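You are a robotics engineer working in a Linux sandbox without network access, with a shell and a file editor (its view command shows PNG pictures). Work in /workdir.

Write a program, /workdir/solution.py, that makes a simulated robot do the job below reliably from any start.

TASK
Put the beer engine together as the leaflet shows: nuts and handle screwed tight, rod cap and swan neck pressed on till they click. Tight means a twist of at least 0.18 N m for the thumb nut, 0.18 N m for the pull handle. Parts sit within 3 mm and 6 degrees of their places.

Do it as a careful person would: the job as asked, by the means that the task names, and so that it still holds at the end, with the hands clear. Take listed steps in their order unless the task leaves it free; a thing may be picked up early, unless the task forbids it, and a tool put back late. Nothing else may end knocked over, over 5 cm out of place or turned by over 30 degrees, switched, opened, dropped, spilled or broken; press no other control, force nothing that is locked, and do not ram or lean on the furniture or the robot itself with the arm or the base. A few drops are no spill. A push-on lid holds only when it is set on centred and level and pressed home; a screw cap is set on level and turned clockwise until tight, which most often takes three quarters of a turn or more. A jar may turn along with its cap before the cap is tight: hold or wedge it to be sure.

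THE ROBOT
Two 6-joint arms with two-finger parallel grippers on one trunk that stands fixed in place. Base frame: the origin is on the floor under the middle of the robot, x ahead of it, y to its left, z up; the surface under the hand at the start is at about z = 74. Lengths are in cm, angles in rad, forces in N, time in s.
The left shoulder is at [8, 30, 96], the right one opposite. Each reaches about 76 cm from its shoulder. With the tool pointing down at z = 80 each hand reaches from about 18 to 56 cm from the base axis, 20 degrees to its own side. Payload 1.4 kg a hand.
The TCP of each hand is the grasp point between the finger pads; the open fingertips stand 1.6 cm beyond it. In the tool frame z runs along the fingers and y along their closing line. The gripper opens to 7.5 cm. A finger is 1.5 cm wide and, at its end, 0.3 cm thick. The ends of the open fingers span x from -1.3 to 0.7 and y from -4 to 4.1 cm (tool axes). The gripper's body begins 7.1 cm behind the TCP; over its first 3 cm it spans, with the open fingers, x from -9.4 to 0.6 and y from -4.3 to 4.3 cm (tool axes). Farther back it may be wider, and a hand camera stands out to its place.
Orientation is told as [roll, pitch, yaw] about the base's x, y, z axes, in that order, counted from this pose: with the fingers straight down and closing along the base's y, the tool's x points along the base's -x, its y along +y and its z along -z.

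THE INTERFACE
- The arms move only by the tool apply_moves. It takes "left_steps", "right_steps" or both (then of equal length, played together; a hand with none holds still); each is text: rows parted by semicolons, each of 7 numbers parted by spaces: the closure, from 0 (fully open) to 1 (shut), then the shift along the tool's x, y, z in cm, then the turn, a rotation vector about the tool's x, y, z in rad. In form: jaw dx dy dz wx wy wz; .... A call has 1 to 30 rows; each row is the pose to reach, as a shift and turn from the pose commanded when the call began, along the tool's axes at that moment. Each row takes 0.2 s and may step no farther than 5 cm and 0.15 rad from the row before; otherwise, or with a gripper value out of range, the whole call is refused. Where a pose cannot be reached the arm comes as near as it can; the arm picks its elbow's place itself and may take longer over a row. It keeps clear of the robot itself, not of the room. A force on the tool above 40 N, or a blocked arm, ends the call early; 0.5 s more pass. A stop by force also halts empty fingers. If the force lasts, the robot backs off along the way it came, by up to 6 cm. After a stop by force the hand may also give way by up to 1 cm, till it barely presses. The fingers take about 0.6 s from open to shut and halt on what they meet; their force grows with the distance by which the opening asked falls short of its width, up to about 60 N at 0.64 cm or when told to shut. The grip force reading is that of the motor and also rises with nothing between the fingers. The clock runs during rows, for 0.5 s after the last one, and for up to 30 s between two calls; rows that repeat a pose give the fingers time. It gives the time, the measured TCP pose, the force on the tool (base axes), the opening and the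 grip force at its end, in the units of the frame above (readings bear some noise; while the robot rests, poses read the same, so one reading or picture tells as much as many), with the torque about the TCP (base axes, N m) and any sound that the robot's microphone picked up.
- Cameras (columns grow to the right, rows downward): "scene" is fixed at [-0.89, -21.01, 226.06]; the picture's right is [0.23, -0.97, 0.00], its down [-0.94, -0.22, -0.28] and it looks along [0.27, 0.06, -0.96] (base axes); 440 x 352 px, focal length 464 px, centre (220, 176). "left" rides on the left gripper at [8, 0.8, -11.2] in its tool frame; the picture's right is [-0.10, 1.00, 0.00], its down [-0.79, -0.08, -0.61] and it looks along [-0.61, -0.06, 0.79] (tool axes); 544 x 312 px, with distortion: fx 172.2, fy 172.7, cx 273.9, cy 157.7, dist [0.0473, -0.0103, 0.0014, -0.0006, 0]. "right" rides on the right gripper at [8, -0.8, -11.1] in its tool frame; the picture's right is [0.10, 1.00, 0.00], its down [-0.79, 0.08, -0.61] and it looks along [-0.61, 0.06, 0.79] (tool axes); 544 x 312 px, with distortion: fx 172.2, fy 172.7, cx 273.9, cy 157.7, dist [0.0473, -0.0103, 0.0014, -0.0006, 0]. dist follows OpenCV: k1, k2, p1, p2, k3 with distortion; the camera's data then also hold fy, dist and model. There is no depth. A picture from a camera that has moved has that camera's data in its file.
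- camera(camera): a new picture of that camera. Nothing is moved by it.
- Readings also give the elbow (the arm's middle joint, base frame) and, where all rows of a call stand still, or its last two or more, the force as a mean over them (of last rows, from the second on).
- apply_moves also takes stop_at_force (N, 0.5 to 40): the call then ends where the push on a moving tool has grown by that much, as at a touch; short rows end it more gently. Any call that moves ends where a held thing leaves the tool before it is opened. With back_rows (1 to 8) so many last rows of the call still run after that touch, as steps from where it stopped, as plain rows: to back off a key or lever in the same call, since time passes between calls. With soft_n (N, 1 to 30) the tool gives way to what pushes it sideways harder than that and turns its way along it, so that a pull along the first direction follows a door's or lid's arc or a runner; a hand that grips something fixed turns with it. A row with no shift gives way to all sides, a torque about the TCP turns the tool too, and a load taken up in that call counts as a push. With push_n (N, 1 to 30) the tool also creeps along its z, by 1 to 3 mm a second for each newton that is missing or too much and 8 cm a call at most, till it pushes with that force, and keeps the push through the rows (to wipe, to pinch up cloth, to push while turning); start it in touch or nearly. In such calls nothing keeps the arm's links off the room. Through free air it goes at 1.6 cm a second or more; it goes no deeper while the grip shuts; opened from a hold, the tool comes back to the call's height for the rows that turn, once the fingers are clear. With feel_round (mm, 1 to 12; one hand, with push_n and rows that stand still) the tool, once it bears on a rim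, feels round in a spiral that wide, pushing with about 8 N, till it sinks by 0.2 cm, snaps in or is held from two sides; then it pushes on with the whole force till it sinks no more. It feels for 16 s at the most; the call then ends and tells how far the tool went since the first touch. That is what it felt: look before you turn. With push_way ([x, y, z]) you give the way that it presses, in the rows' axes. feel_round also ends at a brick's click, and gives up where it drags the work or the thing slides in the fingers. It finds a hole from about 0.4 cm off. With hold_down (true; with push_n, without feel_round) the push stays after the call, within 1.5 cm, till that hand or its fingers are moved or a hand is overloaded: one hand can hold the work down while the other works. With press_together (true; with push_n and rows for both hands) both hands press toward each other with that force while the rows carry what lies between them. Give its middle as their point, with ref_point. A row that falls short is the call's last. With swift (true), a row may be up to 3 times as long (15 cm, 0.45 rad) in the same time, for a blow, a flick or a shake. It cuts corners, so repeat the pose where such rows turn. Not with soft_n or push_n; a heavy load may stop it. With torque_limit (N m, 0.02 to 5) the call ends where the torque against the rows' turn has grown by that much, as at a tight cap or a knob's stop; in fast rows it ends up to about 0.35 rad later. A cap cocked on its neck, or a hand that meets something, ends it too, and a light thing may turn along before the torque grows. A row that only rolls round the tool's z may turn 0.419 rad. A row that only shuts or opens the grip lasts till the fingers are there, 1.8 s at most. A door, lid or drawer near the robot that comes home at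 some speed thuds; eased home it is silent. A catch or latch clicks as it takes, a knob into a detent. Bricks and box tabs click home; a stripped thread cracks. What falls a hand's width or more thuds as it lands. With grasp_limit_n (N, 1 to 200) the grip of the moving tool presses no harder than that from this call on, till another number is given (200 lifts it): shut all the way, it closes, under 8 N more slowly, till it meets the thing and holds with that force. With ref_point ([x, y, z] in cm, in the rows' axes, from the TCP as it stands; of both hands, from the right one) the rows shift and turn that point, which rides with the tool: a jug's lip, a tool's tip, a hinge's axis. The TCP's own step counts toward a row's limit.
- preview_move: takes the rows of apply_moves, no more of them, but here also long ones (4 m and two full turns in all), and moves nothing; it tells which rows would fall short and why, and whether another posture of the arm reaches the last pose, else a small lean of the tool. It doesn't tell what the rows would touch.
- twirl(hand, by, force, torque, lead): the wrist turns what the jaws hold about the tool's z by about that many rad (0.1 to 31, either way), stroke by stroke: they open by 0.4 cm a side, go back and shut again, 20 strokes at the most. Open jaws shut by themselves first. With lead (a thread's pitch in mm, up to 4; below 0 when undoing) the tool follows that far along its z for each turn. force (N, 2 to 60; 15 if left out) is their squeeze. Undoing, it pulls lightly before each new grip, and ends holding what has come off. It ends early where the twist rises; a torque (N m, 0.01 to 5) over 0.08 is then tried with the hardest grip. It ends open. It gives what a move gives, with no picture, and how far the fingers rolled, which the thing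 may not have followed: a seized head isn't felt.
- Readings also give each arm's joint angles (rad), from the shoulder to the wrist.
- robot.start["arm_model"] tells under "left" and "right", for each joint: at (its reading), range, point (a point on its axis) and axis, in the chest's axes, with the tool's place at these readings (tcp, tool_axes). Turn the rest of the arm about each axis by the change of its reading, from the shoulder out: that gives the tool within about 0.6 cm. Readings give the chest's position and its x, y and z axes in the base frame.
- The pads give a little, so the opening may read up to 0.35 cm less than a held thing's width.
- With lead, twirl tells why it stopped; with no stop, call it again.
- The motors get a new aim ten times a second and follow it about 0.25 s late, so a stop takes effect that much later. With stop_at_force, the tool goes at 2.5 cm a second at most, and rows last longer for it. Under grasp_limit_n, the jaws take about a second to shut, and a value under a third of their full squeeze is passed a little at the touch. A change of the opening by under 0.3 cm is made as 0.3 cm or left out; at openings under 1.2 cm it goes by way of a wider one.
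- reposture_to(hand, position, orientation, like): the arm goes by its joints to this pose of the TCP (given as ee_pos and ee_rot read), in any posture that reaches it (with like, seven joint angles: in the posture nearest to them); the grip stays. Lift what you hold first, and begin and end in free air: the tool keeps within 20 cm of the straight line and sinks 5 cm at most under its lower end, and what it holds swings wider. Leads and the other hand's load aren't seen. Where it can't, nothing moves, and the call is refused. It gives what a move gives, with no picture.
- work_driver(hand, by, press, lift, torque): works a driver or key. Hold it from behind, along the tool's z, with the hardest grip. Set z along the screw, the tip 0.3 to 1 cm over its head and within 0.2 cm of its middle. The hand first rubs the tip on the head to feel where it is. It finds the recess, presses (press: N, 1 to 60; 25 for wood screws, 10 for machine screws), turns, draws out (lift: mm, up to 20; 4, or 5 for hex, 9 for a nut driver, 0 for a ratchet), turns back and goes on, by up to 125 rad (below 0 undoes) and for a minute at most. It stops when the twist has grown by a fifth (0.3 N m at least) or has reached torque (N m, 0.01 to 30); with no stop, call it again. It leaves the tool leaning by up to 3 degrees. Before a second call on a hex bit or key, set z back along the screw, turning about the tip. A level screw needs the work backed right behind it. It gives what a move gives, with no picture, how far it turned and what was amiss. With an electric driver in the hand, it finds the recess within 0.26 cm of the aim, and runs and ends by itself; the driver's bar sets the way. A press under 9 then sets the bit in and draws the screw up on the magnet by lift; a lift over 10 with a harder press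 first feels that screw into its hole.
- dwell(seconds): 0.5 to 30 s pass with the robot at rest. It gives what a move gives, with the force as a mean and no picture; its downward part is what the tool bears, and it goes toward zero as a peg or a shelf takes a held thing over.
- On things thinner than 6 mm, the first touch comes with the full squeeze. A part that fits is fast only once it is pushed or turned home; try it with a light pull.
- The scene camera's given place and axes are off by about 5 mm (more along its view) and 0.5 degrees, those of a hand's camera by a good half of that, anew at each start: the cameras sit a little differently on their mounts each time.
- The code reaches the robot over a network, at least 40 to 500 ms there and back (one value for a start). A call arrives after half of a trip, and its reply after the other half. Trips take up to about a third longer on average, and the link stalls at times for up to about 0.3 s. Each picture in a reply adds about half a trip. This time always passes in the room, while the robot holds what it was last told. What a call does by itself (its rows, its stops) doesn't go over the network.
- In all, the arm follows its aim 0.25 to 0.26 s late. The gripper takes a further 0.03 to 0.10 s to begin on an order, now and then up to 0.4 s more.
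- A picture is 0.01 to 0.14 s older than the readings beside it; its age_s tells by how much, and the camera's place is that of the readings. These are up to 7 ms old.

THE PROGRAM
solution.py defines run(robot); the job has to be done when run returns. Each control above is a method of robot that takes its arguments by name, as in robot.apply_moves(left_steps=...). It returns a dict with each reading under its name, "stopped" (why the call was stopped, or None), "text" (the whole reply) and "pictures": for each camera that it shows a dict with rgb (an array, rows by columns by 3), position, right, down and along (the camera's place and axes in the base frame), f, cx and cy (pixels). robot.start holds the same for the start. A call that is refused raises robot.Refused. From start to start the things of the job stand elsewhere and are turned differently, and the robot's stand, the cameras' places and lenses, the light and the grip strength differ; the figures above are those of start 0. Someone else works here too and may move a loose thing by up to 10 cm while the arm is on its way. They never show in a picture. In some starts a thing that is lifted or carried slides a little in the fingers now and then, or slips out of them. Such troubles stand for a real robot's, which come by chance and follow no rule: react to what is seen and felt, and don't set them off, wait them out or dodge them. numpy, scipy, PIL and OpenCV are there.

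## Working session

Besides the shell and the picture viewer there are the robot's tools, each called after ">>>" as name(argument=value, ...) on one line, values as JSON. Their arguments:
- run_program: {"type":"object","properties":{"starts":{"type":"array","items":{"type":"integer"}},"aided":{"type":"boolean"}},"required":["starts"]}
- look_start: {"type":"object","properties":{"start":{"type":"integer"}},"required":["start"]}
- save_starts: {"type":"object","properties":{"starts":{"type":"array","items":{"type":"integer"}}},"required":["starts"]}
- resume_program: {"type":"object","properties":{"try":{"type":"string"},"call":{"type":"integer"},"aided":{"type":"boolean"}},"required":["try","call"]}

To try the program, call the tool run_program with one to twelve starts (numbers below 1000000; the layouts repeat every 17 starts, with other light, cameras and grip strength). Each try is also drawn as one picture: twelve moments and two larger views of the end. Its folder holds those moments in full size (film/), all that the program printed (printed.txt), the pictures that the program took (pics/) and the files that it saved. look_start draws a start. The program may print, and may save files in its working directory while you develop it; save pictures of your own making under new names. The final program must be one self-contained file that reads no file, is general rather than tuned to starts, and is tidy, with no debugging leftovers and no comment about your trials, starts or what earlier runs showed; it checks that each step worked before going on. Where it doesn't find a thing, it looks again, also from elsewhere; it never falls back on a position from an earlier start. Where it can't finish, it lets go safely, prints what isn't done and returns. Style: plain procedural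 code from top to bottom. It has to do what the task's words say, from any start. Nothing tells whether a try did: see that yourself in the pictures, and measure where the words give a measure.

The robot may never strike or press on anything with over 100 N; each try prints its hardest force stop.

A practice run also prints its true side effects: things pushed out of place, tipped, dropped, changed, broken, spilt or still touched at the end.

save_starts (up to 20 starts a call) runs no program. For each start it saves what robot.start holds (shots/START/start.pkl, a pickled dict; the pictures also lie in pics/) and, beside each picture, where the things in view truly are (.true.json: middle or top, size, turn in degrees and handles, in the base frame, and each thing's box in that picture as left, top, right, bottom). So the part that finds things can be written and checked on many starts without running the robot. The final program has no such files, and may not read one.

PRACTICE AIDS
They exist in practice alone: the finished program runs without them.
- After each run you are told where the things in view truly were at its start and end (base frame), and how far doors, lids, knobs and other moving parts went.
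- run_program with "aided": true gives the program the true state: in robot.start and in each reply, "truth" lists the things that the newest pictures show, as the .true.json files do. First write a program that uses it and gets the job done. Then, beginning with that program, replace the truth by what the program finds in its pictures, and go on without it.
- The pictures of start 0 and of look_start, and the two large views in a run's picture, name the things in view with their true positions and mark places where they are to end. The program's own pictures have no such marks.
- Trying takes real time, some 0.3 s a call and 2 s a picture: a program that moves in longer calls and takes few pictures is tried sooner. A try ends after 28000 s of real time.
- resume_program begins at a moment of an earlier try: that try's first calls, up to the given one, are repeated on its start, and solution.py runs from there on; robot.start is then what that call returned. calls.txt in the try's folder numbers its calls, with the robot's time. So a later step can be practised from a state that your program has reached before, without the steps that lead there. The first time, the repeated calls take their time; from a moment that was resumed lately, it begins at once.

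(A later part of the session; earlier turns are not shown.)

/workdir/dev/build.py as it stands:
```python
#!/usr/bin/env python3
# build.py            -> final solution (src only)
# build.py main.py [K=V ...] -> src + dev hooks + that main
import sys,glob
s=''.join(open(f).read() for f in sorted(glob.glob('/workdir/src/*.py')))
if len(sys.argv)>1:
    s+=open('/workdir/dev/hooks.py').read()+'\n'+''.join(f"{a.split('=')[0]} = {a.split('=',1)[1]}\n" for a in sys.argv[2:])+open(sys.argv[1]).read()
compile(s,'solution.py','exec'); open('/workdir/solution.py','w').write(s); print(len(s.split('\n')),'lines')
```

>>> run_program(starts=[122,123,124,125,126,127,128,129,130,131,132,133], aided=true)

```text
start 122: the program ran to its end; ended at 1669 s after 1018 calls; force stops 0; side effects: none; picture: runs/061_start122/film.png
truly, at the start (base frame, cm): inlet poppet middle [66.4, 46.5, 75.3], turned 8.0 degrees; sealing ring middle [52.7, -18.8, 77.0], turned -66.0 degrees; pump cylinder middle [34.0, 31.7, 77.7], turned 52.0 degrees; piston middle [45.1, 13.5, 80.0], turned 145.0 degrees; cylinder head middle [37.6, -9.8, 75.3], turned 20.0 degrees; gland bush middle [43.7, 21.8, 75.1], turned 47.0 degrees; rocker arm middle [30.9, -25.8, 76.6], turned -76.0 degrees; pivot pin middle [54.8, -26.6, 76.8], turned -66.0 degrees; drip catcher middle [35.7, 48.8, 75.0], turned 172.0 degrees; pump clip middle [39.8, -35.5, 78.2], turned -48.0 degrees; thumb nut middle [46.7, 6.0, 74.8], turned 71.0 degrees; thumb nut middle [51.5, -1.8, 74.8], turned 35.0 degrees; rod cap middle [31.2, 10.2, 74.9], turned 39.0 degrees; swan neck middle [57.2, 35.9, 82.6], turned -90.0 degrees; pull handle middle [60.2, -30.9, 85.5], turned -66.0 degrees; parts block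 middle [53.2, 38.9, 75.0], turned -90.0 degrees
truly, at the end (base frame, cm): sealing ring middle [62.0, 7.5, 76.4], turned -82.0 degrees; pump cylinder middle [62.1, 7.5, 80.4], turned 112.0 degrees; piston middle [62.1, 7.5, 83.8], turned 130.0 degrees; cylinder head middle [62.0, 9.0, 85.0], turned -90.0 degrees; gland bush middle [62.1, 7.5, 85.5], turned 46.0 degrees; rocker arm middle [62.1, 2.7, 90.2], turned -91.0 degrees; pivot pin middle [61.3, -1.0, 88.8], turned -90.0 degrees; drip catcher middle [62.0, 18.6, 77.2], turned 90.0 degrees; pump clip middle [61.3, -1.0, 94.2], turned -92.0 degrees; thumb nut middle [57.7, 7.5, 86.2], turned 76.0 degrees; thumb nut middle [66.3, 7.5, 86.2], turned 102.0 degrees; rod cap middle [62.1, 7.5, 89.6], turned 107.0 degrees; swan neck middle [62.1, 15.2, 93.0], turned -91.0 degrees; pull handle middle [62.0, -1.0, 100.7], turned -33.0 degrees; parts block middle [52.8, 39.1, 75.0], turned -92.0 degrees; peg board middle [55.4, -24.8, 75.7], turned -66.0 degrees
1016 done

start 123: the program ran to its end; ended at 1786 s after 1048 calls; force stops 0; side effects: none; picture: runs/061_start123/film.png
truly, at the start (base frame, cm): inlet poppet middle [66.2, 22.6, 75.3], turned -44.0 degrees; sealing ring middle [50.0, -20.0, 77.0], turned -90.0 degrees; pump cylinder middle [28.6, 51.4, 77.7], turned -72.0 degrees; piston middle [38.1, 26.1, 80.0], turned 116.0 degrees; cylinder head middle [32.8, -25.1, 75.3], turned 166.0 degrees; gland bush middle [43.8, 10.1, 75.1], turned 112.0 degrees; rocker arm middle [45.0, -47.7, 76.6], turned 151.0 degrees; pivot pin middle [48.8, -28.0, 76.8], turned -90.0 degrees; drip catcher middle [32.0, 15.9, 75.0], turned -155.0 degrees; pump clip middle [63.1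, -27.4, 78.2], turned -146.0 degrees; thumb nut middle [37.5, 2.7, 74.8], turned -31.0 degrees; thumb nut middle [39.4, -6.5, 74.8], turned -7.0 degrees; rod cap middle [46.3, -12.0, 74.9], turned 35.0 degrees; swan neck middle [58.9, 40.4, 82.6], turned -71.0 degrees; pull handle middle [52.0, -34.0, 85.5], turned -90.0 degrees; parts block middle [54.2, 42.0, 75.0], turned -71.0 degrees
truly, at the end (base frame, cm): sealing ring middle [57.0, 2.5, 76.4], turned -94.0 degrees; pump cylinder middle [57.0, 2.5, 80.4], turned -78.0 degrees; piston middle [57.0, 2.5, 83.8], turned 21.0 degrees; cylinder head middle [57.0, 4.0, 85.0], turned -90.0 degrees; gland bush middle [57.1, 2.4, 85.6], turned 109.0 degrees; rocker arm middle [57.1, -2.3, 90.2], turned -90.0 degrees; pivot pin middle [56.2, -6.1, 88.8], turned -90.0 degrees; drip catcher middle [57.0, 13.7, 77.2], turned 90.0 degrees; pump clip middle [56.3, -6.1, 94.2], turned -91.0 degrees; thumb nut middle [52.7, 2.5, 86.2], turned -63.0 degrees; thumb nut middle [61.3, 2.5, 86.2], turned 76.0 degrees; rod cap middle [57.0, 2.5, 89.6], turned 51.0 degrees; swan neck middle [57.0, 10.2, 93.0], turned -91.0 degrees; pull handle middle [57.0, -6.1, 100.7], turned -72.0 degrees; peg board middle [50.0, -26.5, 75.7], turned -90.0 degrees; parts block middle [54.1, 42.0, 75.0], turned -71.0 degrees
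839 swan neck: the swan neck points past the drip catcher
1046 done

start 124: the program ran to its end; ended at 2045 s after 1086 calls; force stops 0; side effects: none; picture: runs/061_start124/film.png
truly, at the start (base frame, cm): inlet poppet middle [34.6, 32.0, 75.3], turned -150.0 degrees; sealing ring middle [53.2, -22.8, 77.0], turned -83.0 degrees; pump cylinder middle [45.4, 48.0, 77.7], turned 94.0 degrees; piston middle [45.9, 37.2, 80.0], turned 25.0 degrees; cylinder head middle [33.9, -25.6, 75.3], turned -54.0 degrees; gland bush middle [52.0, 0.1, 75.1], turned -137.0 degrees; rocker arm middle [35.0, -41.5, 76.6], turned 103.0 degrees; pivot pin middle [53.1, -30.9, 76.8], turned -83.0 degrees; drip catcher middle [41.9, 9.8, 75.0], turned -145.0 degrees; pump clip middle [63.4, -49.1, 78.2], turned 178.0 degrees; thumb nut middle [50.3, 18.5, 74.8], turned 160.0 degrees; thumb nut middle [48.7, -5.1, 74.8], turned -178.0 degrees; rod cap middle [34.9, -2.0, 74.9], turned 148.0 degrees; swan neck middle [64.9, 29.4, 82.6], turned -108.0 degrees; pull handle middle [57.0, -36.4, 85.5], turned -83.0 degrees; parts block middle [62.1, 33.6, 75.0], turned -108.0 degrees
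truly, at the end (base frame, cm): sealing ring middle [62.0, -2.5, 76.4], turned -84.0 degrees; pump cylinder middle [62.0, -2.6, 80.4], turned 86.0 degrees; piston middle [62.1, -2.5, 83.8], turned -118.0 degrees; cylinder head middle [62.1, -1.1, 85.0], turned -90.0 degrees; gland bush middle [62.1, -2.5, 85.5], turned -135.0 degrees; rocker arm middle [62.1, -7.2, 90.2], turned -91.0 degrees; pivot pin middle [61.3, -11.0, 88.8], turned -90.0 degrees; drip catcher middle [61.9, 8.7, 77.2], turned 90.0 degrees; pump clip middle [61.3, -11.0, 94.2], turned -92.0 degrees; thumb nut middle [66.3, -2.5, 86.2], turned 136.0 degrees; thumb nut middle [57.7, -2.5, 86.2], turned -174.0 degrees; rod cap middle [62.1, -2.5, 89.6], turned 162.0 degrees; swan neck middle [62.1, 5.2, 93.0], turned -90.0 degrees; pull handle middle [62.0, -11.0, 100.7], turned -42.0 degrees; peg board middle [54.2, -29.3, 75.7], turned -82.0 degrees
707 rod cap: the rod cap is not where it was
1084 done

start 125: the program ran to its end; ended at 1832 s after 1140 calls; force stops 0; side effects: none; picture: runs/061_start125/film.png
truly, at the start (base frame, cm): inlet poppet middle [65.1, 40.8, 75.3], turned 28.0 degrees; sealing ring middle [52.4, -19.3, 77.0], turned -55.0 degrees; pump cylinder middle [36.1, 49.0, 77.7], turned -24.0 degrees; piston middle [28.8, 26.4, 80.0], turned 87.0 degrees; cylinder head middle [32.9, -6.9, 75.3], turned 49.0 degrees; gland bush middle [67.7, 34.6, 75.1], turned 156.0 degrees; rocker arm middle [34.2, -34.6, 76.6], turned -40.0 degrees; pivot pin middle [56.0, -26.6, 76.8], turned -55.0 degrees; drip catcher middle [39.1, 21.5, 75.0], turned 24.0 degrees; pump clip middle [29.8, -21.8, 78.2], turned 9.0 degrees; thumb nut middle [48.0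, 11.8, 74.8], turned 3.0 degrees; thumb nut middle [46.8, -4.0, 74.8], turned 9.0 degrees; rod cap middle [30.3, 35.9, 74.9], turned -85.0 degrees; swan neck middle [54.3, 39.1, 82.6], turned -92.0 degrees; pull handle middle [62.1, -29.6, 85.5], turned -55.0 degrees; peg board middle [56.2, -24.6, 75.7], turned -55.0 degrees
truly, at the end (base frame, cm): sealing ring middle [57.1, 7.4, 76.4], turned -91.0 degrees; pump cylinder middle [57.1, 7.5, 80.4], turned -20.0 degrees; piston middle [57.1, 7.4, 83.8], turned 161.0 degrees; cylinder head middle [57.1, 8.9, 85.0], turned -90.0 degrees; gland bush middle [57.1, 7.4, 85.5], turned 98.0 degrees; rocker arm middle [57.1, 2.7, 90.2], turned -91.0 degrees; pivot pin middle [56.3, -1.1, 88.8], turned -90.0 degrees; drip catcher middle [57.0, 18.7, 77.2], turned -91.0 degrees; pump clip middle [56.3, -1.1, 94.2], turned -91.0 degrees; thumb nut middle [61.3, 7.5, 86.2], turned 83.0 degrees; thumb nut middle [52.7, 7.5, 86.2], turned -13.0 degrees; rod cap middle [57.1, 7.4, 89.6], turned -110.0 degrees; swan neck middle [57.1, 15.1, 93.0], turned -91.0 degrees; pull handle middle [57.0, -1.1, 100.7], turned -5.0 degrees; parts block middle [50.0, 42.3, 75.0], turned -94.0 degrees
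881 swan neck: the swan neck points past the drip catcher
922 swan neck: the right arm cannot reach
923 swan neck: the right arm cannot reach
925 swan neck: the swan neck sits badly in the hand
1138 done

start 126: the program ran to its end; ended at 1582 s after 963 calls; force stops 0; side effects: none; picture: runs/061_start126/film.png
truly, at the start (base frame, cm): inlet poppet middle [37.8, 40.2, 75.3], turned -104.0 degrees; sealing ring middle [48.2, -24.5, 77.0], turned -95.0 degrees; pump cylinder middle [35.3, 23.3, 77.7], turned 136.0 degrees; piston middle [45.3, 15.7, 80.0], turned -88.0 degrees; cylinder head middle [32.5, -9.8, 75.3], turned 156.0 degrees; gland bush middle [44.4, 48.8, 75.1], turned 139.0 degrees; rocker arm middle [65.4, -22.9, 76.6], turned -81.0 degrees; pivot pin middle [46.3, -32.3, 76.8], turned -95.0 degrees; drip catcher middle [29.1, 9.4, 75.0], turned -64.0 degrees; pump clip middle [34.9, -53.5, 78.2], turned 164.0 degrees; thumb nut middle [46.4, 3.2, 74.8], turned -93.0 degrees; thumb nut middle [28.3, -24.7, 74.8], turned -75.0 degrees; rod cap middle [42.2, -1.5, 74.9], turned -59.0 degrees; swan neck middle [55.0, 29.9, 82.6], turned -92.0 degrees; pull handle middle [49.0, -38.6, 85.5], turned -95.0 degrees; peg board middle [47.6, -30.9, 75.7], turned -95.0 degrees
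truly, at the end (base frame, cm): sealing ring middle [57.0, -2.5, 76.4], turned -91.0 degrees; pump cylinder middle [57.1, -2.6, 80.4], turned 44.0 degrees; piston middle [57.1, -2.6, 83.8], turned -144.0 degrees; cylinder head middle [57.0, -1.0, 85.0], turned -89.0 degrees; gland bush middle [57.1, -2.6, 85.5], turned 135.0 degrees; rocker arm middle [57.1, -7.2, 90.2], turned -91.0 degrees; pivot pin middle [56.3, -11.0, 88.8], turned -89.0 degrees; drip catcher middle [57.0, 8.7, 77.2], turned -90.0 degrees; pump clip middle [56.3, -11.0, 94.2], turned -92.0 degrees; thumb nut middle [61.3, -2.5, 86.2], turned -109.0 degrees; thumb nut middle [52.7, -2.5, 86.2], turned -104.0 degrees; rod cap middle [57.2, -2.6, 89.6], turned -75.0 degrees; swan neck middle [56.9, 5.2, 93.0], turned -88.0 degrees; pull handle middle [57.0, -11.0, 100.7], turned -66.0 degrees; peg board middle [47.7, -30.9, 75.7], turned -94.0 degrees; parts block middle [51.1, 33.1, 75.0], turned -92.0 degrees
961 done

start 127: the program ran to its end; ended at 2025 s after 1086 calls; force stops 0; side effects: none; picture: runs/061_start127/film.png
truly, at the start (base frame, cm): inlet poppet middle [41.2, 31.5, 75.3], turned -63.0 degrees; sealing ring middle [69.8, -13.8, 77.0], turned -104.0 degrees; pump cylinder middle [39.3, 54.7, 77.7], turned -103.0 degrees; piston middle [37.8, 38.0, 80.0], turned -56.0 degrees; cylinder head middle [35.7, -5.7, 75.3], turned 20.0 degrees; gland bush middle [49.1, 27.3, 75.1], turned -81.0 degrees; rocker arm middle [49.6, -39.3, 76.6], turned 94.0 degrees; pivot pin middle [66.7, -21.3, 76.8], turned -104.0 degrees; drip catcher middle [45.6, 16.7, 75.0], turned -52.0 degrees; pump clip middle [49.6, -22.6, 78.2], turned -96.0 degrees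; thumb nut middle [32.0, 7.4, 74.8], turned 165.0 degrees; thumb nut middle [34.5, 16.6, 74.8], turned 49.0 degrees; rod cap middle [30.8, 30.9, 74.9], turned -82.0 degrees; swan neck middle [67.0, 41.1, 82.6], turned -91.0 degrees; pull handle middle [68.3, -27.9, 85.5], turned -104.0 degrees; peg board middle [68.2, -20.1, 75.7], turned -104.0 degrees
truly, at the end (base frame, cm): sealing ring middle [61.9, 7.5, 76.4], turned -68.0 degrees; pump cylinder middle [62.0, 7.4, 80.4], turned -119.0 degrees; piston middle [62.1, 7.4, 83.8], turned -162.0 degrees; cylinder head middle [62.1, 9.0, 85.0], turned -91.0 degrees; gland bush middle [62.1, 7.4, 85.5], turned -99.0 degrees; rocker arm middle [62.1, 2.7, 90.2], turned -91.0 degrees; pivot pin middle [61.3, -1.1, 88.8], turned -90.0 degrees; drip catcher middle [62.0, 18.6, 77.2], turned -90.0 degrees; pump clip middle [61.3, -1.1, 94.2], turned -91.0 degrees; thumb nut middle [57.7, 7.5, 86.2], turned -130.0 degrees; thumb nut middle [66.3, 7.5, 86.2], turned -176.0 degrees; rod cap middle [62.1, 7.4, 89.6], turned -163.0 degrees; swan neck middle [62.0, 15.2, 93.0], turned -89.0 degrees; pull handle middle [62.0, -1.1, 100.7], turned -58.0 degrees
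787 drip catcher: the hand met something on its way to the drip catcher
1084 done

start 128: the program ran to its end; ended at 2604 s after 1301 calls; force stops 0; side effects: none; picture: runs/061_start128/film.png
truly, at the start (base frame, cm): inlet poppet middle [41.8, 34.7, 75.3], turned 56.0 degrees; sealing ring middle [54.5, -23.8, 77.0], turned -109.0 degrees; pump cylinder middle [45.7, 47.1, 77.7], turned -100.0 degrees; piston middle [35.9, 24.6, 80.0], turned -174.0 degrees; cylinder head middle [34.4, -21.4, 75.3], turned 64.0 degrees; gland bush middle [52.2, 8.4, 75.1], turned -81.0 degrees; rocker arm middle [32.6, -36.9, 76.6], turned 105.0 degrees; pivot pin middle [50.8, -31.0, 76.8], turned -109.0 degrees; drip catcher middle [44.6, 11.4, 75.0], turned 104.0 degrees; pump clip middle [61.0, -53.8, 78.2], turned -145.0 degrees; thumb nut middle [75.2, -20.8, 74.8], turned -41.0 degrees; thumb nut middle [47.8, -10.6, 74.8], turned -122.0 degrees; rod cap middle [39.2, 1.9, 74.9], turned -37.0 degrees; swan neck middle [63.2, 30.1, 82.6], turned -85.0 degrees; pull handle middle [51.9, -37.7, 85.5], turned -109.0 degrees; parts block middle [59.0, 32.8, 75.0], turned -85.0 degrees
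truly, at the end (base frame, cm): sealing ring middle [62.0, -2.6, 76.4], turned 168.0 degrees; pump cylinder middle [62.0, -2.6, 80.4], turned 165.0 degrees; piston middle [62.1, -2.5, 83.8], turned 99.0 degrees; cylinder head middle [62.0, -1.0, 85.0], turned -91.0 degrees; gland bush middle [62.1, -2.5, 85.5], turned -87.0 degrees; rocker arm middle [62.1, -7.2, 90.2], turned -91.0 degrees; pivot pin middle [61.3, -11.0, 88.8], turned -89.0 degrees; drip catcher middle [61.9, 8.7, 77.2], turned 90.0 degrees; pump clip middle [61.3, -10.9, 94.2], turned -91.0 degrees; thumb nut middle [57.7, -2.5, 86.2], turned -11.0 degrees; thumb nut middle [66.3, -2.5, 86.2], turned -72.0 degrees; rod cap middle [62.1, -2.5, 89.6], turned -50.0 degrees; swan neck middle [62.0, 5.2, 93.0], turned -89.0 degrees; pull handle middle [62.0, -10.9, 100.7], turned -99.0 degrees; peg board middle [52.5, -29.9, 75.7], turned -109.0 degrees
743 rocker arm: the right arm stopped in row 1 (right hand): the held thin
975 drip catcher: the drip catcher has turned in the hand
1013 drip catcher: the drip catcher is not on its seat
1033 drip catcher: the hand shut to 5.94 cm on the drip catcher
1273 pull handle: the right arm stopped in row 19 (right hand): the held th
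1299 done

start 129: the program ran to its end; ended at 2258 s after 1316 calls; force stops 0; side effects: none; picture: runs/061_start129/film.png
truly, at the start (base frame, cm): inlet poppet middle [32.8, 37.0, 75.3], turned -163.0 degrees; sealing ring middle [50.1, -18.8, 77.0], turned -89.0 degrees; pump cylinder middle [50.3, 55.2, 77.7], turned 121.0 degrees; piston middle [29.2, 50.8, 80.0], turned -133.0 degrees; cylinder head middle [40.0, -0.2, 75.3], turned 104.0 degrees; gland bush middle [40.7, 20.2, 75.1], turned -178.0 degrees; rocker arm middle [76.8, -21.1, 76.6], turned 105.0 degrees; pivot pin middle [49.0, -26.8, 76.8], turned -89.0 degrees; drip catcher middle [29.0, 20.1, 75.0], turned 92.0 degrees; pump clip middle [31.0, -40.0, 78.2], turned -123.0 degrees; thumb nut middle [31.8, -17.5, 74.8], turned 23.0 degrees; thumb nut middle [44.9, -9.8, 74.8], turned 87.0 degrees; rod cap middle [32.7, -22.9, 74.9], turned 39.0 degrees; swan neck middle [49.9, 32.0, 82.6], turned -106.0 degrees; pull handle middle [52.3, -32.8, 85.5], turned -89.0 degrees; parts block middle [46.9, 36.0, 75.0], turned -106.0 degrees
truly, at the end (base frame, cm): sealing ring middle [57.1, 2.5, 76.4], turned -100.0 degrees; pump cylinder middle [57.0, 2.4, 80.4], turned 65.0 degrees; piston middle [57.1, 2.5, 83.8], turned 99.0 degrees; cylinder head middle [57.0, 3.9, 85.0], turned -90.0 degrees; gland bush middle [57.1, 2.5, 85.5], turned 165.0 degrees; rocker arm middle [57.1, -2.2, 90.2], turned -91.0 degrees; pivot pin middle [56.3, -6.0, 88.8], turned -90.0 degrees; drip catcher middle [57.0, 13.7, 77.2], turned 91.0 degrees; pump clip middle [56.3, -5.9, 94.2], turned -91.0 degrees; thumb nut middle [52.7, 2.5, 86.2], turned 76.0 degrees; thumb nut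 middle [61.3, 2.5, 86.2], turned -167.0 degrees; rod cap middle [57.1, 2.5, 89.6], turned 124.0 degrees; swan neck middle [56.8, 10.2, 93.0], turned -86.0 degrees; pull handle middle [57.0, -5.9, 100.7], turned -37.0 degrees; parts block middle [46.9, 36.1, 75.0], turned -106.0 degrees; peg board middle [50.2, -25.3, 75.7], turned -89.0 degrees
164 pump cylinder: the pump cylinder is not where it was
1023 drip catcher: the drip catcher has turned in the hand
1055 drip catcher: the drip catcher has turned in the hand
1314 done

start 130: the program ran to its end; ended at 1788 s after 1051 calls; force stops 0; side effects: none; picture: runs/061_start130/film.png
truly, at the start (base frame, cm): inlet poppet middle [47.4, 39.9, 75.2], turned 163.0 degrees; sealing ring middle [49.6, -36.9, 77.0], turned -89.0 degrees; pump cylinder middle [35.6, 37.9, 77.7], turned -57.0 degrees; piston middle [45.1, 7.2, 80.0], turned 28.0 degrees; cylinder head middle [34.4, -29.7, 75.3], turned -85.0 degrees; gland bush middle [25.3, 3.8, 75.1], turned 131.0 degrees; rocker arm middle [30.2, -44.6, 76.6], turned -140.0 degrees; pivot pin middle [48.5, -44.9, 76.8], turned -89.0 degrees; drip catcher middle [34.1, -2.0, 75.0], turned -122.0 degrees; pump clip middle [75.8, -43.3, 78.2], turned -34.0 degrees; thumb nut middle [36.1, 15.5, 74.8], turned 95.0 degrees; thumb nut middle [27.2, -11.1, 74.8], turned -122.0 degrees; rod cap middle [36.4, 7.9, 74.9], turned -144.0 degrees; swan neck middle [53.0, 22.7, 82.6], turned -95.0 degrees; pull handle middle [51.8, -50.9, 85.5], turned -89.0 degrees; parts block middle [49.3, 26.1, 75.0], turned -95.0 degrees
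truly, at the end (base frame, cm): sealing ring middle [56.9, -12.5, 76.4], turned -66.0 degrees; pump cylinder middle [57.0, -12.5, 80.4], turned -37.0 degrees; piston middle [57.2, -12.5, 83.8], turned 52.0 degrees; cylinder head middle [57.1, -11.1, 85.0], turned -90.0 degrees; gland bush middle [57.1, -12.5, 85.5], turned 44.0 degrees; rocker arm middle [57.1, -17.2, 90.2], turned -92.0 degrees; pivot pin middle [56.3, -20.9, 88.8], turned -90.0 degrees; drip catcher middle [57.0, -1.3, 77.2], turned -89.0 degrees; pump clip middle [56.3, -20.9, 94.2], turned -92.0 degrees; thumb nut middle [52.7, -12.5, 86.2], turned -20.0 degrees; thumb nut middle [61.3, -12.5, 86.2], turned 174.0 degrees; rod cap middle [57.2, -12.5, 89.6], turned 175.0 degrees; swan neck middle [57.0, -4.8, 93.0], turned -89.0 degrees; pull handle middle [57.0, -20.9, 100.7], turned -44.0 degrees; peg board middle [49.8, -43.4, 75.7], turned -89.0 degrees; parts block middle [49.2, 26.2, 75.0], turned -95.0 degrees
1049 done

start 131: the program ran to its end; ended at 1920 s after 988 calls; force stops 0; side effects: none; picture: runs/061_start131/film.png
truly, at the start (base frame, cm): inlet poppet middle [27.7, 35.8, 75.3], turned -110.0 degrees; sealing ring middle [47.4, -25.2, 77.0], turned -92.0 degrees; pump cylinder middle [62.8, 24.8, 77.7], turned -123.0 degrees; piston middle [42.2, 20.7, 80.0], turned 71.0 degrees; cylinder head middle [31.6, -28.8, 75.3], turned -38.0 degrees; gland bush middle [32.9, 39.7, 75.1], turned -125.0 degrees; rocker arm middle [45.9, -49.7, 76.6], turned -178.0 degrees; pivot pin middle [45.9, -33.2, 76.8], turned -92.0 degrees; drip catcher middle [26.9, 15.9, 75.0], turned -70.0 degrees; pump clip middle [48.8, -13.9, 78.2], turned -142.0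 degrees; thumb nut middle [45.7, 9.8, 74.8], turned 81.0 degrees; thumb nut middle [58.2, -20.2, 74.8], turned 101.0 degrees; rod cap middle [34.7, 32.3, 74.9], turned -96.0 degrees; swan neck middle [52.5, 33.0, 82.6], turned -90.0 degrees; pull handle middle [48.9, -39.3, 85.5], turned -92.0 degrees; peg board middle [47.2, -31.7, 75.7], turned -92.0 degrees
truly, at the end (base frame, cm): sealing ring middle [56.9, -2.6, 76.4], turned -89.0 degrees; pump cylinder middle [57.1, -2.5, 80.4], turned -168.0 degrees; piston middle [57.1, -2.5, 83.8], turned 9.0 degrees; cylinder head middle [57.0, -1.0, 85.0], turned -90.0 degrees; gland bush middle [57.1, -2.5, 85.5], turned -135.0 degrees; rocker arm middle [57.1, -7.2, 90.2], turned -91.0 degrees; pivot pin middle [56.3, -10.9, 88.8], turned -90.0 degrees; drip catcher middle [57.1, 8.7, 77.2], turned -90.0 degrees; pump clip middle [56.3, -10.9, 94.2], turned -92.0 degrees; thumb nut middle [61.3, -2.5, 86.2], turned 66.0 degrees; thumb nut middle [52.7, -2.5, 86.2], turned 148.0 degrees; rod cap middle [57.1, -2.5, 89.6], turned -54.0 degrees; swan neck middle [56.9, 5.2, 93.0], turned -87.0 degrees; pull handle middle [57.0, -10.9, 100.7], turned -72.0 degrees; parts block middle [48.5, 36.1, 75.0], turned -89.0 degrees; peg board middle [47.2, -31.8, 75.7], turned -92.0 degrees
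986 done

start 132: the program ran to its end; ended at 1810 s after 1102 calls; force stops 0; side effects: none; picture: runs/061_start132/film.png
truly, at the start (base frame, cm): inlet poppet middle [38.3, 63.6, 75.3], turned 64.0 degrees; sealing ring middle [51.5, -13.4, 77.0], turned -94.0 degrees; pump cylinder middle [30.1, 38.7, 77.7], turned 24.0 degrees; piston middle [48.4, 18.7, 80.0], turned -87.0 degrees; cylinder head middle [32.7, -1.4, 75.3], turned 168.0 degrees; gland bush middle [51.7, 29.9, 75.1], turned 68.0 degrees; rocker arm middle [35.5, -15.7, 76.6], turned -31.0 degrees; pivot pin middle [49.7, -21.3, 76.8], turned -94.0 degrees; drip catcher middle [31.8, 12.6, 75.0], turned -59.0 degrees; pump clip middle [35.1, -26.7, 78.2], turned -48.0 degrees; thumb nut middle [39.8, 20.7, 74.8], turned 99.0 degrees; thumb nut middle [27.2, -25.7, 74.8], turned 150.0 degrees; rod cap middle [47.2, 25.3, 74.9], turned 132.0 degrees; swan neck middle [52.7, 42.2, 82.6], turned -91.0 degrees; pull handle middle [52.5, -27.5, 85.5], turned -94.0 degrees; peg board middle [51.0, -19.9, 75.7], turned -94.0 degrees
truly, at the end (base frame, cm): sealing ring middle [57.0, 7.4, 76.4], turned -97.0 degrees; pump cylinder middle [57.0, 7.4, 80.4], turned -80.0 degrees; piston middle [57.1, 7.5, 83.8], turned -148.0 degrees; cylinder head middle [57.1, 8.9, 85.0], turned -90.0 degrees; gland bush middle [57.1, 7.5, 85.5], turned 44.0 degrees; rocker arm middle [57.1, 2.8, 90.2], turned -92.0 degrees; pivot pin middle [56.3, -0.9, 88.8], turned -90.0 degrees; drip catcher middle [56.9, 18.7, 77.2], turned -90.0 degrees; pump clip middle [56.3, -0.9, 94.2], turned -92.0 degrees; thumb nut middle [61.3, 7.5, 86.2], turned -147.0 degrees; thumb nut middle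 [52.7, 7.5, 86.2], turned 124.0 degrees; rod cap middle [57.2, 7.5, 89.6], turned 106.0 degrees; swan neck middle [57.0, 15.2, 93.0], turned -88.0 degrees; pull handle middle [57.0, -0.9, 100.7], turned -29.0 degrees; parts block middle [48.3, 45.2, 75.0], turned -94.0 degrees; peg board middle [51.1, -19.9, 75.7], turned -94.0 degrees
1100 done

start 133: the program ran to its end; ended at 2203 s after 1087 calls; force stops 1, the hardest at 40 N; side effects: none; picture: runs/061_start133/film.png
truly, at the start (base frame, cm): inlet poppet middle [39.7, 56.8, 75.3], turned -155.0 degrees; sealing ring middle [55.0, -15.0, 77.0], turned -90.0 degrees; pump cylinder middle [41.0, 24.8, 77.7], turned -67.0 degrees; piston middle [50.3, 8.4, 80.0], turned -162.0 degrees; cylinder head middle [37.0, -16.3, 75.3], turned -76.0 degrees; gland bush middle [38.2, 44.9, 75.1], turned 177.0 degrees; rocker arm middle [37.8, -32.7, 76.6], turned 179.0 degrees; pivot pin middle [53.8, -23.0, 76.8], turned -90.0 degrees; drip catcher middle [35.9, 35.5, 75.0], turned -127.0 degrees; pump clip middle [75.4, -33.7, 78.2], turned -42.0 degrees; thumb nut middle [35.0, 15.2, 74.8], turned -8.0 degrees; thumb nut middle [42.6, 14.9, 74.8], turned 56.0 degrees; rod cap middle [33.7, 7.3, 74.9], turned -64.0 degrees; swan neck middle [69.8, 43.5, 82.6], turned -78.0 degrees; pull handle middle [57.0, -29.0, 85.5], turned -90.0 degrees
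truly, at the end (base frame, cm): sealing ring middle [62.1, 7.5, 76.4], turned -90.0 degrees; pump cylinder middle [62.1, 7.5, 80.4], turned -22.0 degrees; piston middle [62.1, 7.5, 83.8], turned -139.0 degrees; cylinder head middle [62.0, 8.9, 85.0], turned -90.0 degrees; gland bush middle [62.1, 7.5, 85.5], turned 45.0 degrees; rocker arm middle [62.1, 2.8, 90.2], turned -91.0 degrees; pivot pin middle [61.2, -1.0, 88.8], turned -89.0 degrees; drip catcher middle [62.0, 18.7, 77.2], turned 90.0 degrees; pump clip middle [61.3, -1.0, 94.2], turned -92.0 degrees; thumb nut middle [66.3, 7.5, 86.2], turned -15.0 degrees; thumb nut middle [57.7, 7.5, 86.2], turned 13.0 degrees; rod cap middle [62.2, 7.5, 89.6], turned 22.0 degrees; swan neck middle [61.9, 15.2, 93.0], turned -88.0 degrees; pull handle middle [62.0, -1.0, 100.7], turned -63.0 degrees
1085 done
```

```bash
cd /workdir && python3 dev/build.py >/dev/null; python3 dev/lg.py 61:128 955 1040 | grep -v "engine seen" | cut -c1-135 | head -36; python3 dev/lg.py 61:129 1000 1060 | grep -v "engine seen"| cut -c1-135 | head -24
```

```text
== 061_start128
958 m [-11.33 .34 2.95] z[3.2 -10.8] yaw-179.5 sc [.36 .4 .53 .41] e-t [.24 -.15 -.1] tt 12 z [76.2, 79.7] 
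961 m [-11.23 -.12 3.41] z[.2 -10.3] yaw-180.0 sc [.38 .37 .53 .48] e-t [.19 -.2 -.04] tt 11 z [76.9, 80.0] 
969 m [-11.28 -.03 3.06] z[4. -9.8] yaw-179.6 sc [.38 .47 .52 .35] e-t [.19 -.11 -.09] tt 12 z [76.2, 80.0] 
972 m [-11.06 .2 3.49] z[1.4 -9.9] yaw-179.4 sc [.36 .45 .52 .46] e-t [.22 -.19 -.05] tt 11 z [76.9, 80.1] 
975 m [-10.95 .18 3.47] z[.3 -10.2] yaw-179.5 sc [.34 .48 .53 .46] e-t [.3 -.18 -.07] tt 11 z [77.0, 80.0] 
975 PRINT drip catcher: the drip catcher has turned in the hand
978 load .48 [100] e-t [.26 -.18 .01] tt 11 z [78.1, 81.1]
981 load .42 [96] e-t [.08 .16 .01] tt 10 z [77.6, 80.7]
983 INHAND drip catcher [-.79 .13 -.36] [1.3 8.9 .9]
983 m [-11.18 .15 4.08] z[1.2 -9.8] yaw-179.8 sc [.31 .49 .52 .35] e-t [.27 .04 -.06] tt 10 z [77.6, 80.7] 
986 m [-11.01 .06 3.34] z[.9 -9.7] yaw-179.7 sc [.37 .5 .53 .41] e-t [.28 .06 -.09] tt 10 z [76.9, 79.9] 
989 m [-10.96 -.14 3.31] z[.5 -9.9] yaw-179.8 sc [.4 .51 .52 .4] e-t [.27 .03 -.03] tt 10 z [76.9, 79.8] 
992 m [-11.09 -.06 3.32] z[.5 -9.8] yaw-179.9 sc [.4 .51 .53 .42] e-t [.25 .06 -.02] tt 9 z [76.9, 79.8] 
998 m [-11.02 -.03 3.32] z[.3 -9.7] yaw179.8 sc [.41 .44 .52 .42] e-t [.19 -.01 -.02] tt 9 z [76.9, 79.8] 
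1001 m [-11.3 .04 3.35] z[-.1 -9.7] yaw180.0 sc [.4 .5 .53 .4] e-t [.26 .08 -.09] tt 10 z [76.9, 79.9] 
1008 m [-11.33 .36 2.65] z[.2 -10.6] yaw179.8 sc [.42 .48 .53 .41] e-t [.26 -.1 -.09] tt 10 z [76.2, 79.1] 
1008 SEATED drip catcher .09 [-11.33 .36 2.65] z[.2 -10.6] yaw179.8
1013 CHECK drip catcher [-11.23 .11 2.41] z[.2 -4.7] yaw-.1 sc [.35 .46] e-t [.12 -.1 -.12] tt 7 z [76.2, 78.9]
1013 PRINT drip catcher: the drip catcher is not on its seat
1022 ATSEAT drip catcher [-11.25 .09 2.4] z[.7 -8.1] yaw1.7 score .47 merit .35 e-t [.12 -.12 -.46] tt 7 z [76.2, 78.9]
1022 AGAIN drip catcher [62. 8.6 77.4] tilt 8 yaw -88 merit .46 sure True err [. -.1 -.1] tt 7 yaw 91.0 placed False
1022 PLAN drip catcher left score .31 final True width 5.6 tilt 65 az -85 G [2.42 . 2.3]
1033 PRINT drip catcher: the hand shut to 5.94 cm on the drip catcher
== 061_start129
1005 m [-10.97 .3 2.76] z[-1.7 -.6] yaw-.7 sc [.36 .37 .57 .38] e-t [.09 -.53 -.07] tt 2 z [76.7, 79.0] 
1008 m [-11.21 -.15 2.96] z[-.3 .2] yaw0.1 sc [.37 .33 .55 .4] e-t [.05 -.62 -.06] tt 0 z [77.0, 79.1] 
1011 m [-11.2 -. 3.1] z[-.3 .] yaw0.1 sc [.34 .34 .56 .44] e-t [-. -.63 -.13] tt 0 z [77.1, 79.2] 
1017 m [-11.34 .07 2.87] z[.4 -.7] yaw0.3 sc [.37 .42 .56 .4] e-t [.05 -.7 -.06] tt 1 z [76.8, 79.0] 
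1020 m [-11.25 -.07 2.96] z[.2 -.3] yaw0.0 sc [.39 .46 .56 .43] e-t [.02 -.68 -.07] tt 1 z [76.9, 79.0] 
1023 m [-11.11 .09 3.13] z[.2 -.4] yaw0.1 sc [.38 .47 .55 .41] e-t [-.02 -.73 -.1] tt 1 z [77.1, 79.2] 
1023 PRINT drip catcher: the drip catcher has turned in the hand
1026 load .53 [89] e-t [.04 -.76 .06] tt 1 z [78.4, 80.5]
1029 load .51 [91] e-t [-.08 -.68 .05] tt 5 z [77.8, 80.4]
1031 INHAND drip catcher [-.39 .07 -1.] [2.5 6.8 .7]
1031 m [-11.3 -.07 4.06] z[.6 -4.3] yaw0.1 sc [.3 .49 .55 .5] e-t [-.05 -.74 -.07] tt 5 z [77.8, 80.4] 
1034 m [-11.3 . 3.23] z[.6 -4.5] yaw0.2 sc [.37 .53 .56 .37] e-t [.02 -.64 -.09] tt 5 z [77.0, 79.6] 
1039 m [-11.19 .06 3.08] z[.1 -4.6] yaw0.4 sc [.35 .52 .56 .43] e-t [-.02 -.74 -.04] tt 5 z [76.9, 79.3] 
1042 m [-11.23 .14 3.29] z[.3 -4.8] yaw0.1 sc [.36 .53 .56 .43] e-t [-.04 -.7 -.04] tt 5 z [77.1, 79.6] 
1045 m [-11.33 .18 3.24] z[.1 -5.3] yaw0.3 sc [.37 .55 .56 .42] e-t [-.01 -.7 -.09] tt 5 z [77.0, 79.5] 
1052 m [-11.24 .21 2.76] z[1.7 -6.6] yaw-.7 sc [.37 .46 .55 .36] e-t [-.1 -.82 -.08] tt 7 z [76.3, 79.3] 
1055 m [-11.2 -.18 3.22] z[.2 -5.4] yaw0.1 sc [.39 .46 .55 .41] e-t [.03 -.64 -.11] tt 5 z [77.0, 79.6] 
1055 PRINT drip catcher: the drip catcher has turned in the hand
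1058 load .45 [101] e-t [.05 -.67 -.02] tt 5 z [78.3, 80.8]
```

```bash
cd /workdir && for n in sealing inlet pump_cyl piston cylinder_head thumb gland rocker rod_cap pivot drip swan pump_clip pull; do printf "%-14s" $n; for r in runs/061_* runs/057_*; do printf "%4d" $(ls $r/ck | grep -c "v_measure_$n"); done; echo; done; grep -h "CHECK" runs/061_start129/log.txt | grep -E "rocker|rod cap|drip" | cut -c1-140; grep -h SPOUT runs/061_*/log.txt | sed -E 's/.*SPOUT (\S+).*true tilt (\S+) yaw (\S+).*/\1:\3/' | tr '\n' ' '; grep -h "passed its limit" runs/061_start133/log.txt | cut -c1-150
```

```text
sealing          3   3   3   4   4   3   3   3   3   4   4   3   3   4   3   4   3   4   3   3   3   3   4   3
inlet            6   4   4   5   4   4   4   5   9   4   6   4   4   5   4   4   4   4   4   4   4   4   5   4
pump_cyl         6   5   5   5   5   5   5   5   5   6   6   4   5   5   6   7   4   4   6   6   5   5   6   4
piston           5   8   6   6   8   5   5   5   7   5   5   8   5   6   6   6   6   6   8   6   8   5   6   6
cylinder_head    9   7   7   8  10   8   9   7   7   8   7   8   7   7   8   7   7   8   9  10   7   7   7   7
thumb           12  10   9   9  10   9  11  10  10  10  11   9  10  10  10  10   9  10  10  12   9   9  40   9
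gland            9  10   9  12   9  10  11  18  13  10  11  10   8  10  12  10  36  12  14   9  10   9  10  11
rocker           6   6   6   5   6   6   6   5   5   6  18   4  12   6   6   5  11   6   4   6   6   5  11   5
rod_cap          4   5   4   5   5   4   5   6   4   5   6   4   5   4   5   4   5   5   6   6   5   4   5   5
pivot            5   4   8   6   6   5   4   5   5   4   9   7  52   6   5   6   6   8   6   5   6   6  20 111
drip             4   3   5   8   4   5  19  31   5   6   7   8   4   4   5   7   6   4   5   5  12   4   5   5
swan             7  14   6  17   6   6   7   7   6   6   7   6   7   7   7   6   7   7  13   7  26  11   6   6
pump_clip       14   7   7   9   8   8  16   8   7   7   7  11   9  12  16   7   8   8   9  10   9   8   8   8
pull             7   5   9   7   7   6   5   6   6   6   9   6   6   7   7   6  10   5   7   8   6   7   6  25
[859 1597s 2554r] CHECK rocker arm [ 8.46  0.1  13.58] z[ 0.7 -0.3] yaw0.6 scores [0.44 0.35] est-true [-0.09 -0.77 -0.  ] true tilt 0 yaw -
[901 1649s 2634r] CHECK rod cap [-0.    0.08 14.65] z[ 0.  -0.1] yaw0.0 scores [0.25 0.4 ] est-true [-0.08 -0.75 -0.09] true tilt 0 yaw 121.
[1124 1919s 2937r] CHECK drip catcher [-11.3   -0.2    2.15] z[0.1 0.5] yaw-0.1 scores [0.44 0.59] est-true [-0.3  -0.63 -0.08] true tilt 0 
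0.1:-91.0 5.5:-85.0 0.8:-91.0 0.3:-90.0 3.3:-87.0 -0.8:-91.0 1.2:-88.0 1.8:-89.0 1.8:-89.0 2.7:-86.0 2.2:-89.0 2.1:-87.0 2.0:-88.0 2.8:-88.0 [799 1628s 2435r]   . r 1  at [ 9.07 -5.02 14.7 ] F [1 3 0] w 1.66 stopped in row 1 (right hand): the force on the tool passed its limit at 40 N (the 
```

```bash
cd /workdir && python3 dev/build.py && wc -l solution.py && diff -rq src tmp/src_061; python3 -c "import ast;ast.parse(open('solution.py').read())" && grep -n -i -E "truth|DEV\b|pickle|open\(|imwrite|\.save\(" solution.py | head -20; sed -n 1,40p solution.py
```

```text
2582 lines
2581 solution.py
1528:    The readings are close to the truth in the arm's home pose, which ties the base to the offsets.
"""Assembles the beer engine of the leaflet with two arms and their hand cameras.

Lengths are in cm, poses are 4 x 4 matrices, and "the engine frame" has its origin on the
table under the boss, x toward the post and y away from the name plate.
"""
import re
from contextlib import contextmanager, suppress
from types import SimpleNamespace

import cv2
import numpy as np
from numpy.linalg import inv as inverse
from scipy.sparse.csgraph import dijkstra
from scipy.spatial import cKDTree
from scipy.spatial.transform import Rotation

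TABLE = 74.0
DEG = np.pi / 180
EX, EY, EZ = np.eye(3)


# ---------------------------------------------------------------- poses

def turn(vector):
    """Rotation matrices of one or many rotation vectors."""
    return Rotation.from_rotvec(vector).as_matrix()


def pose(place=(0, 0, 0), axes=np.eye(3)):
    """One or many poses from places and rotation matrices."""
    place, axes = np.asarray(place, float), np.asarray(axes, float)
    out = np.zeros(np.broadcast_shapes(place.shape[:-1], axes.shape[:-2]) + (4, 4))
    out[..., :3, :3], out[..., :3, 3], out[..., 3, 3] = axes, place, 1
    return out


def shift(x=0.0, y=0.0, z=0.0):
    return pose((x, y, z))
```

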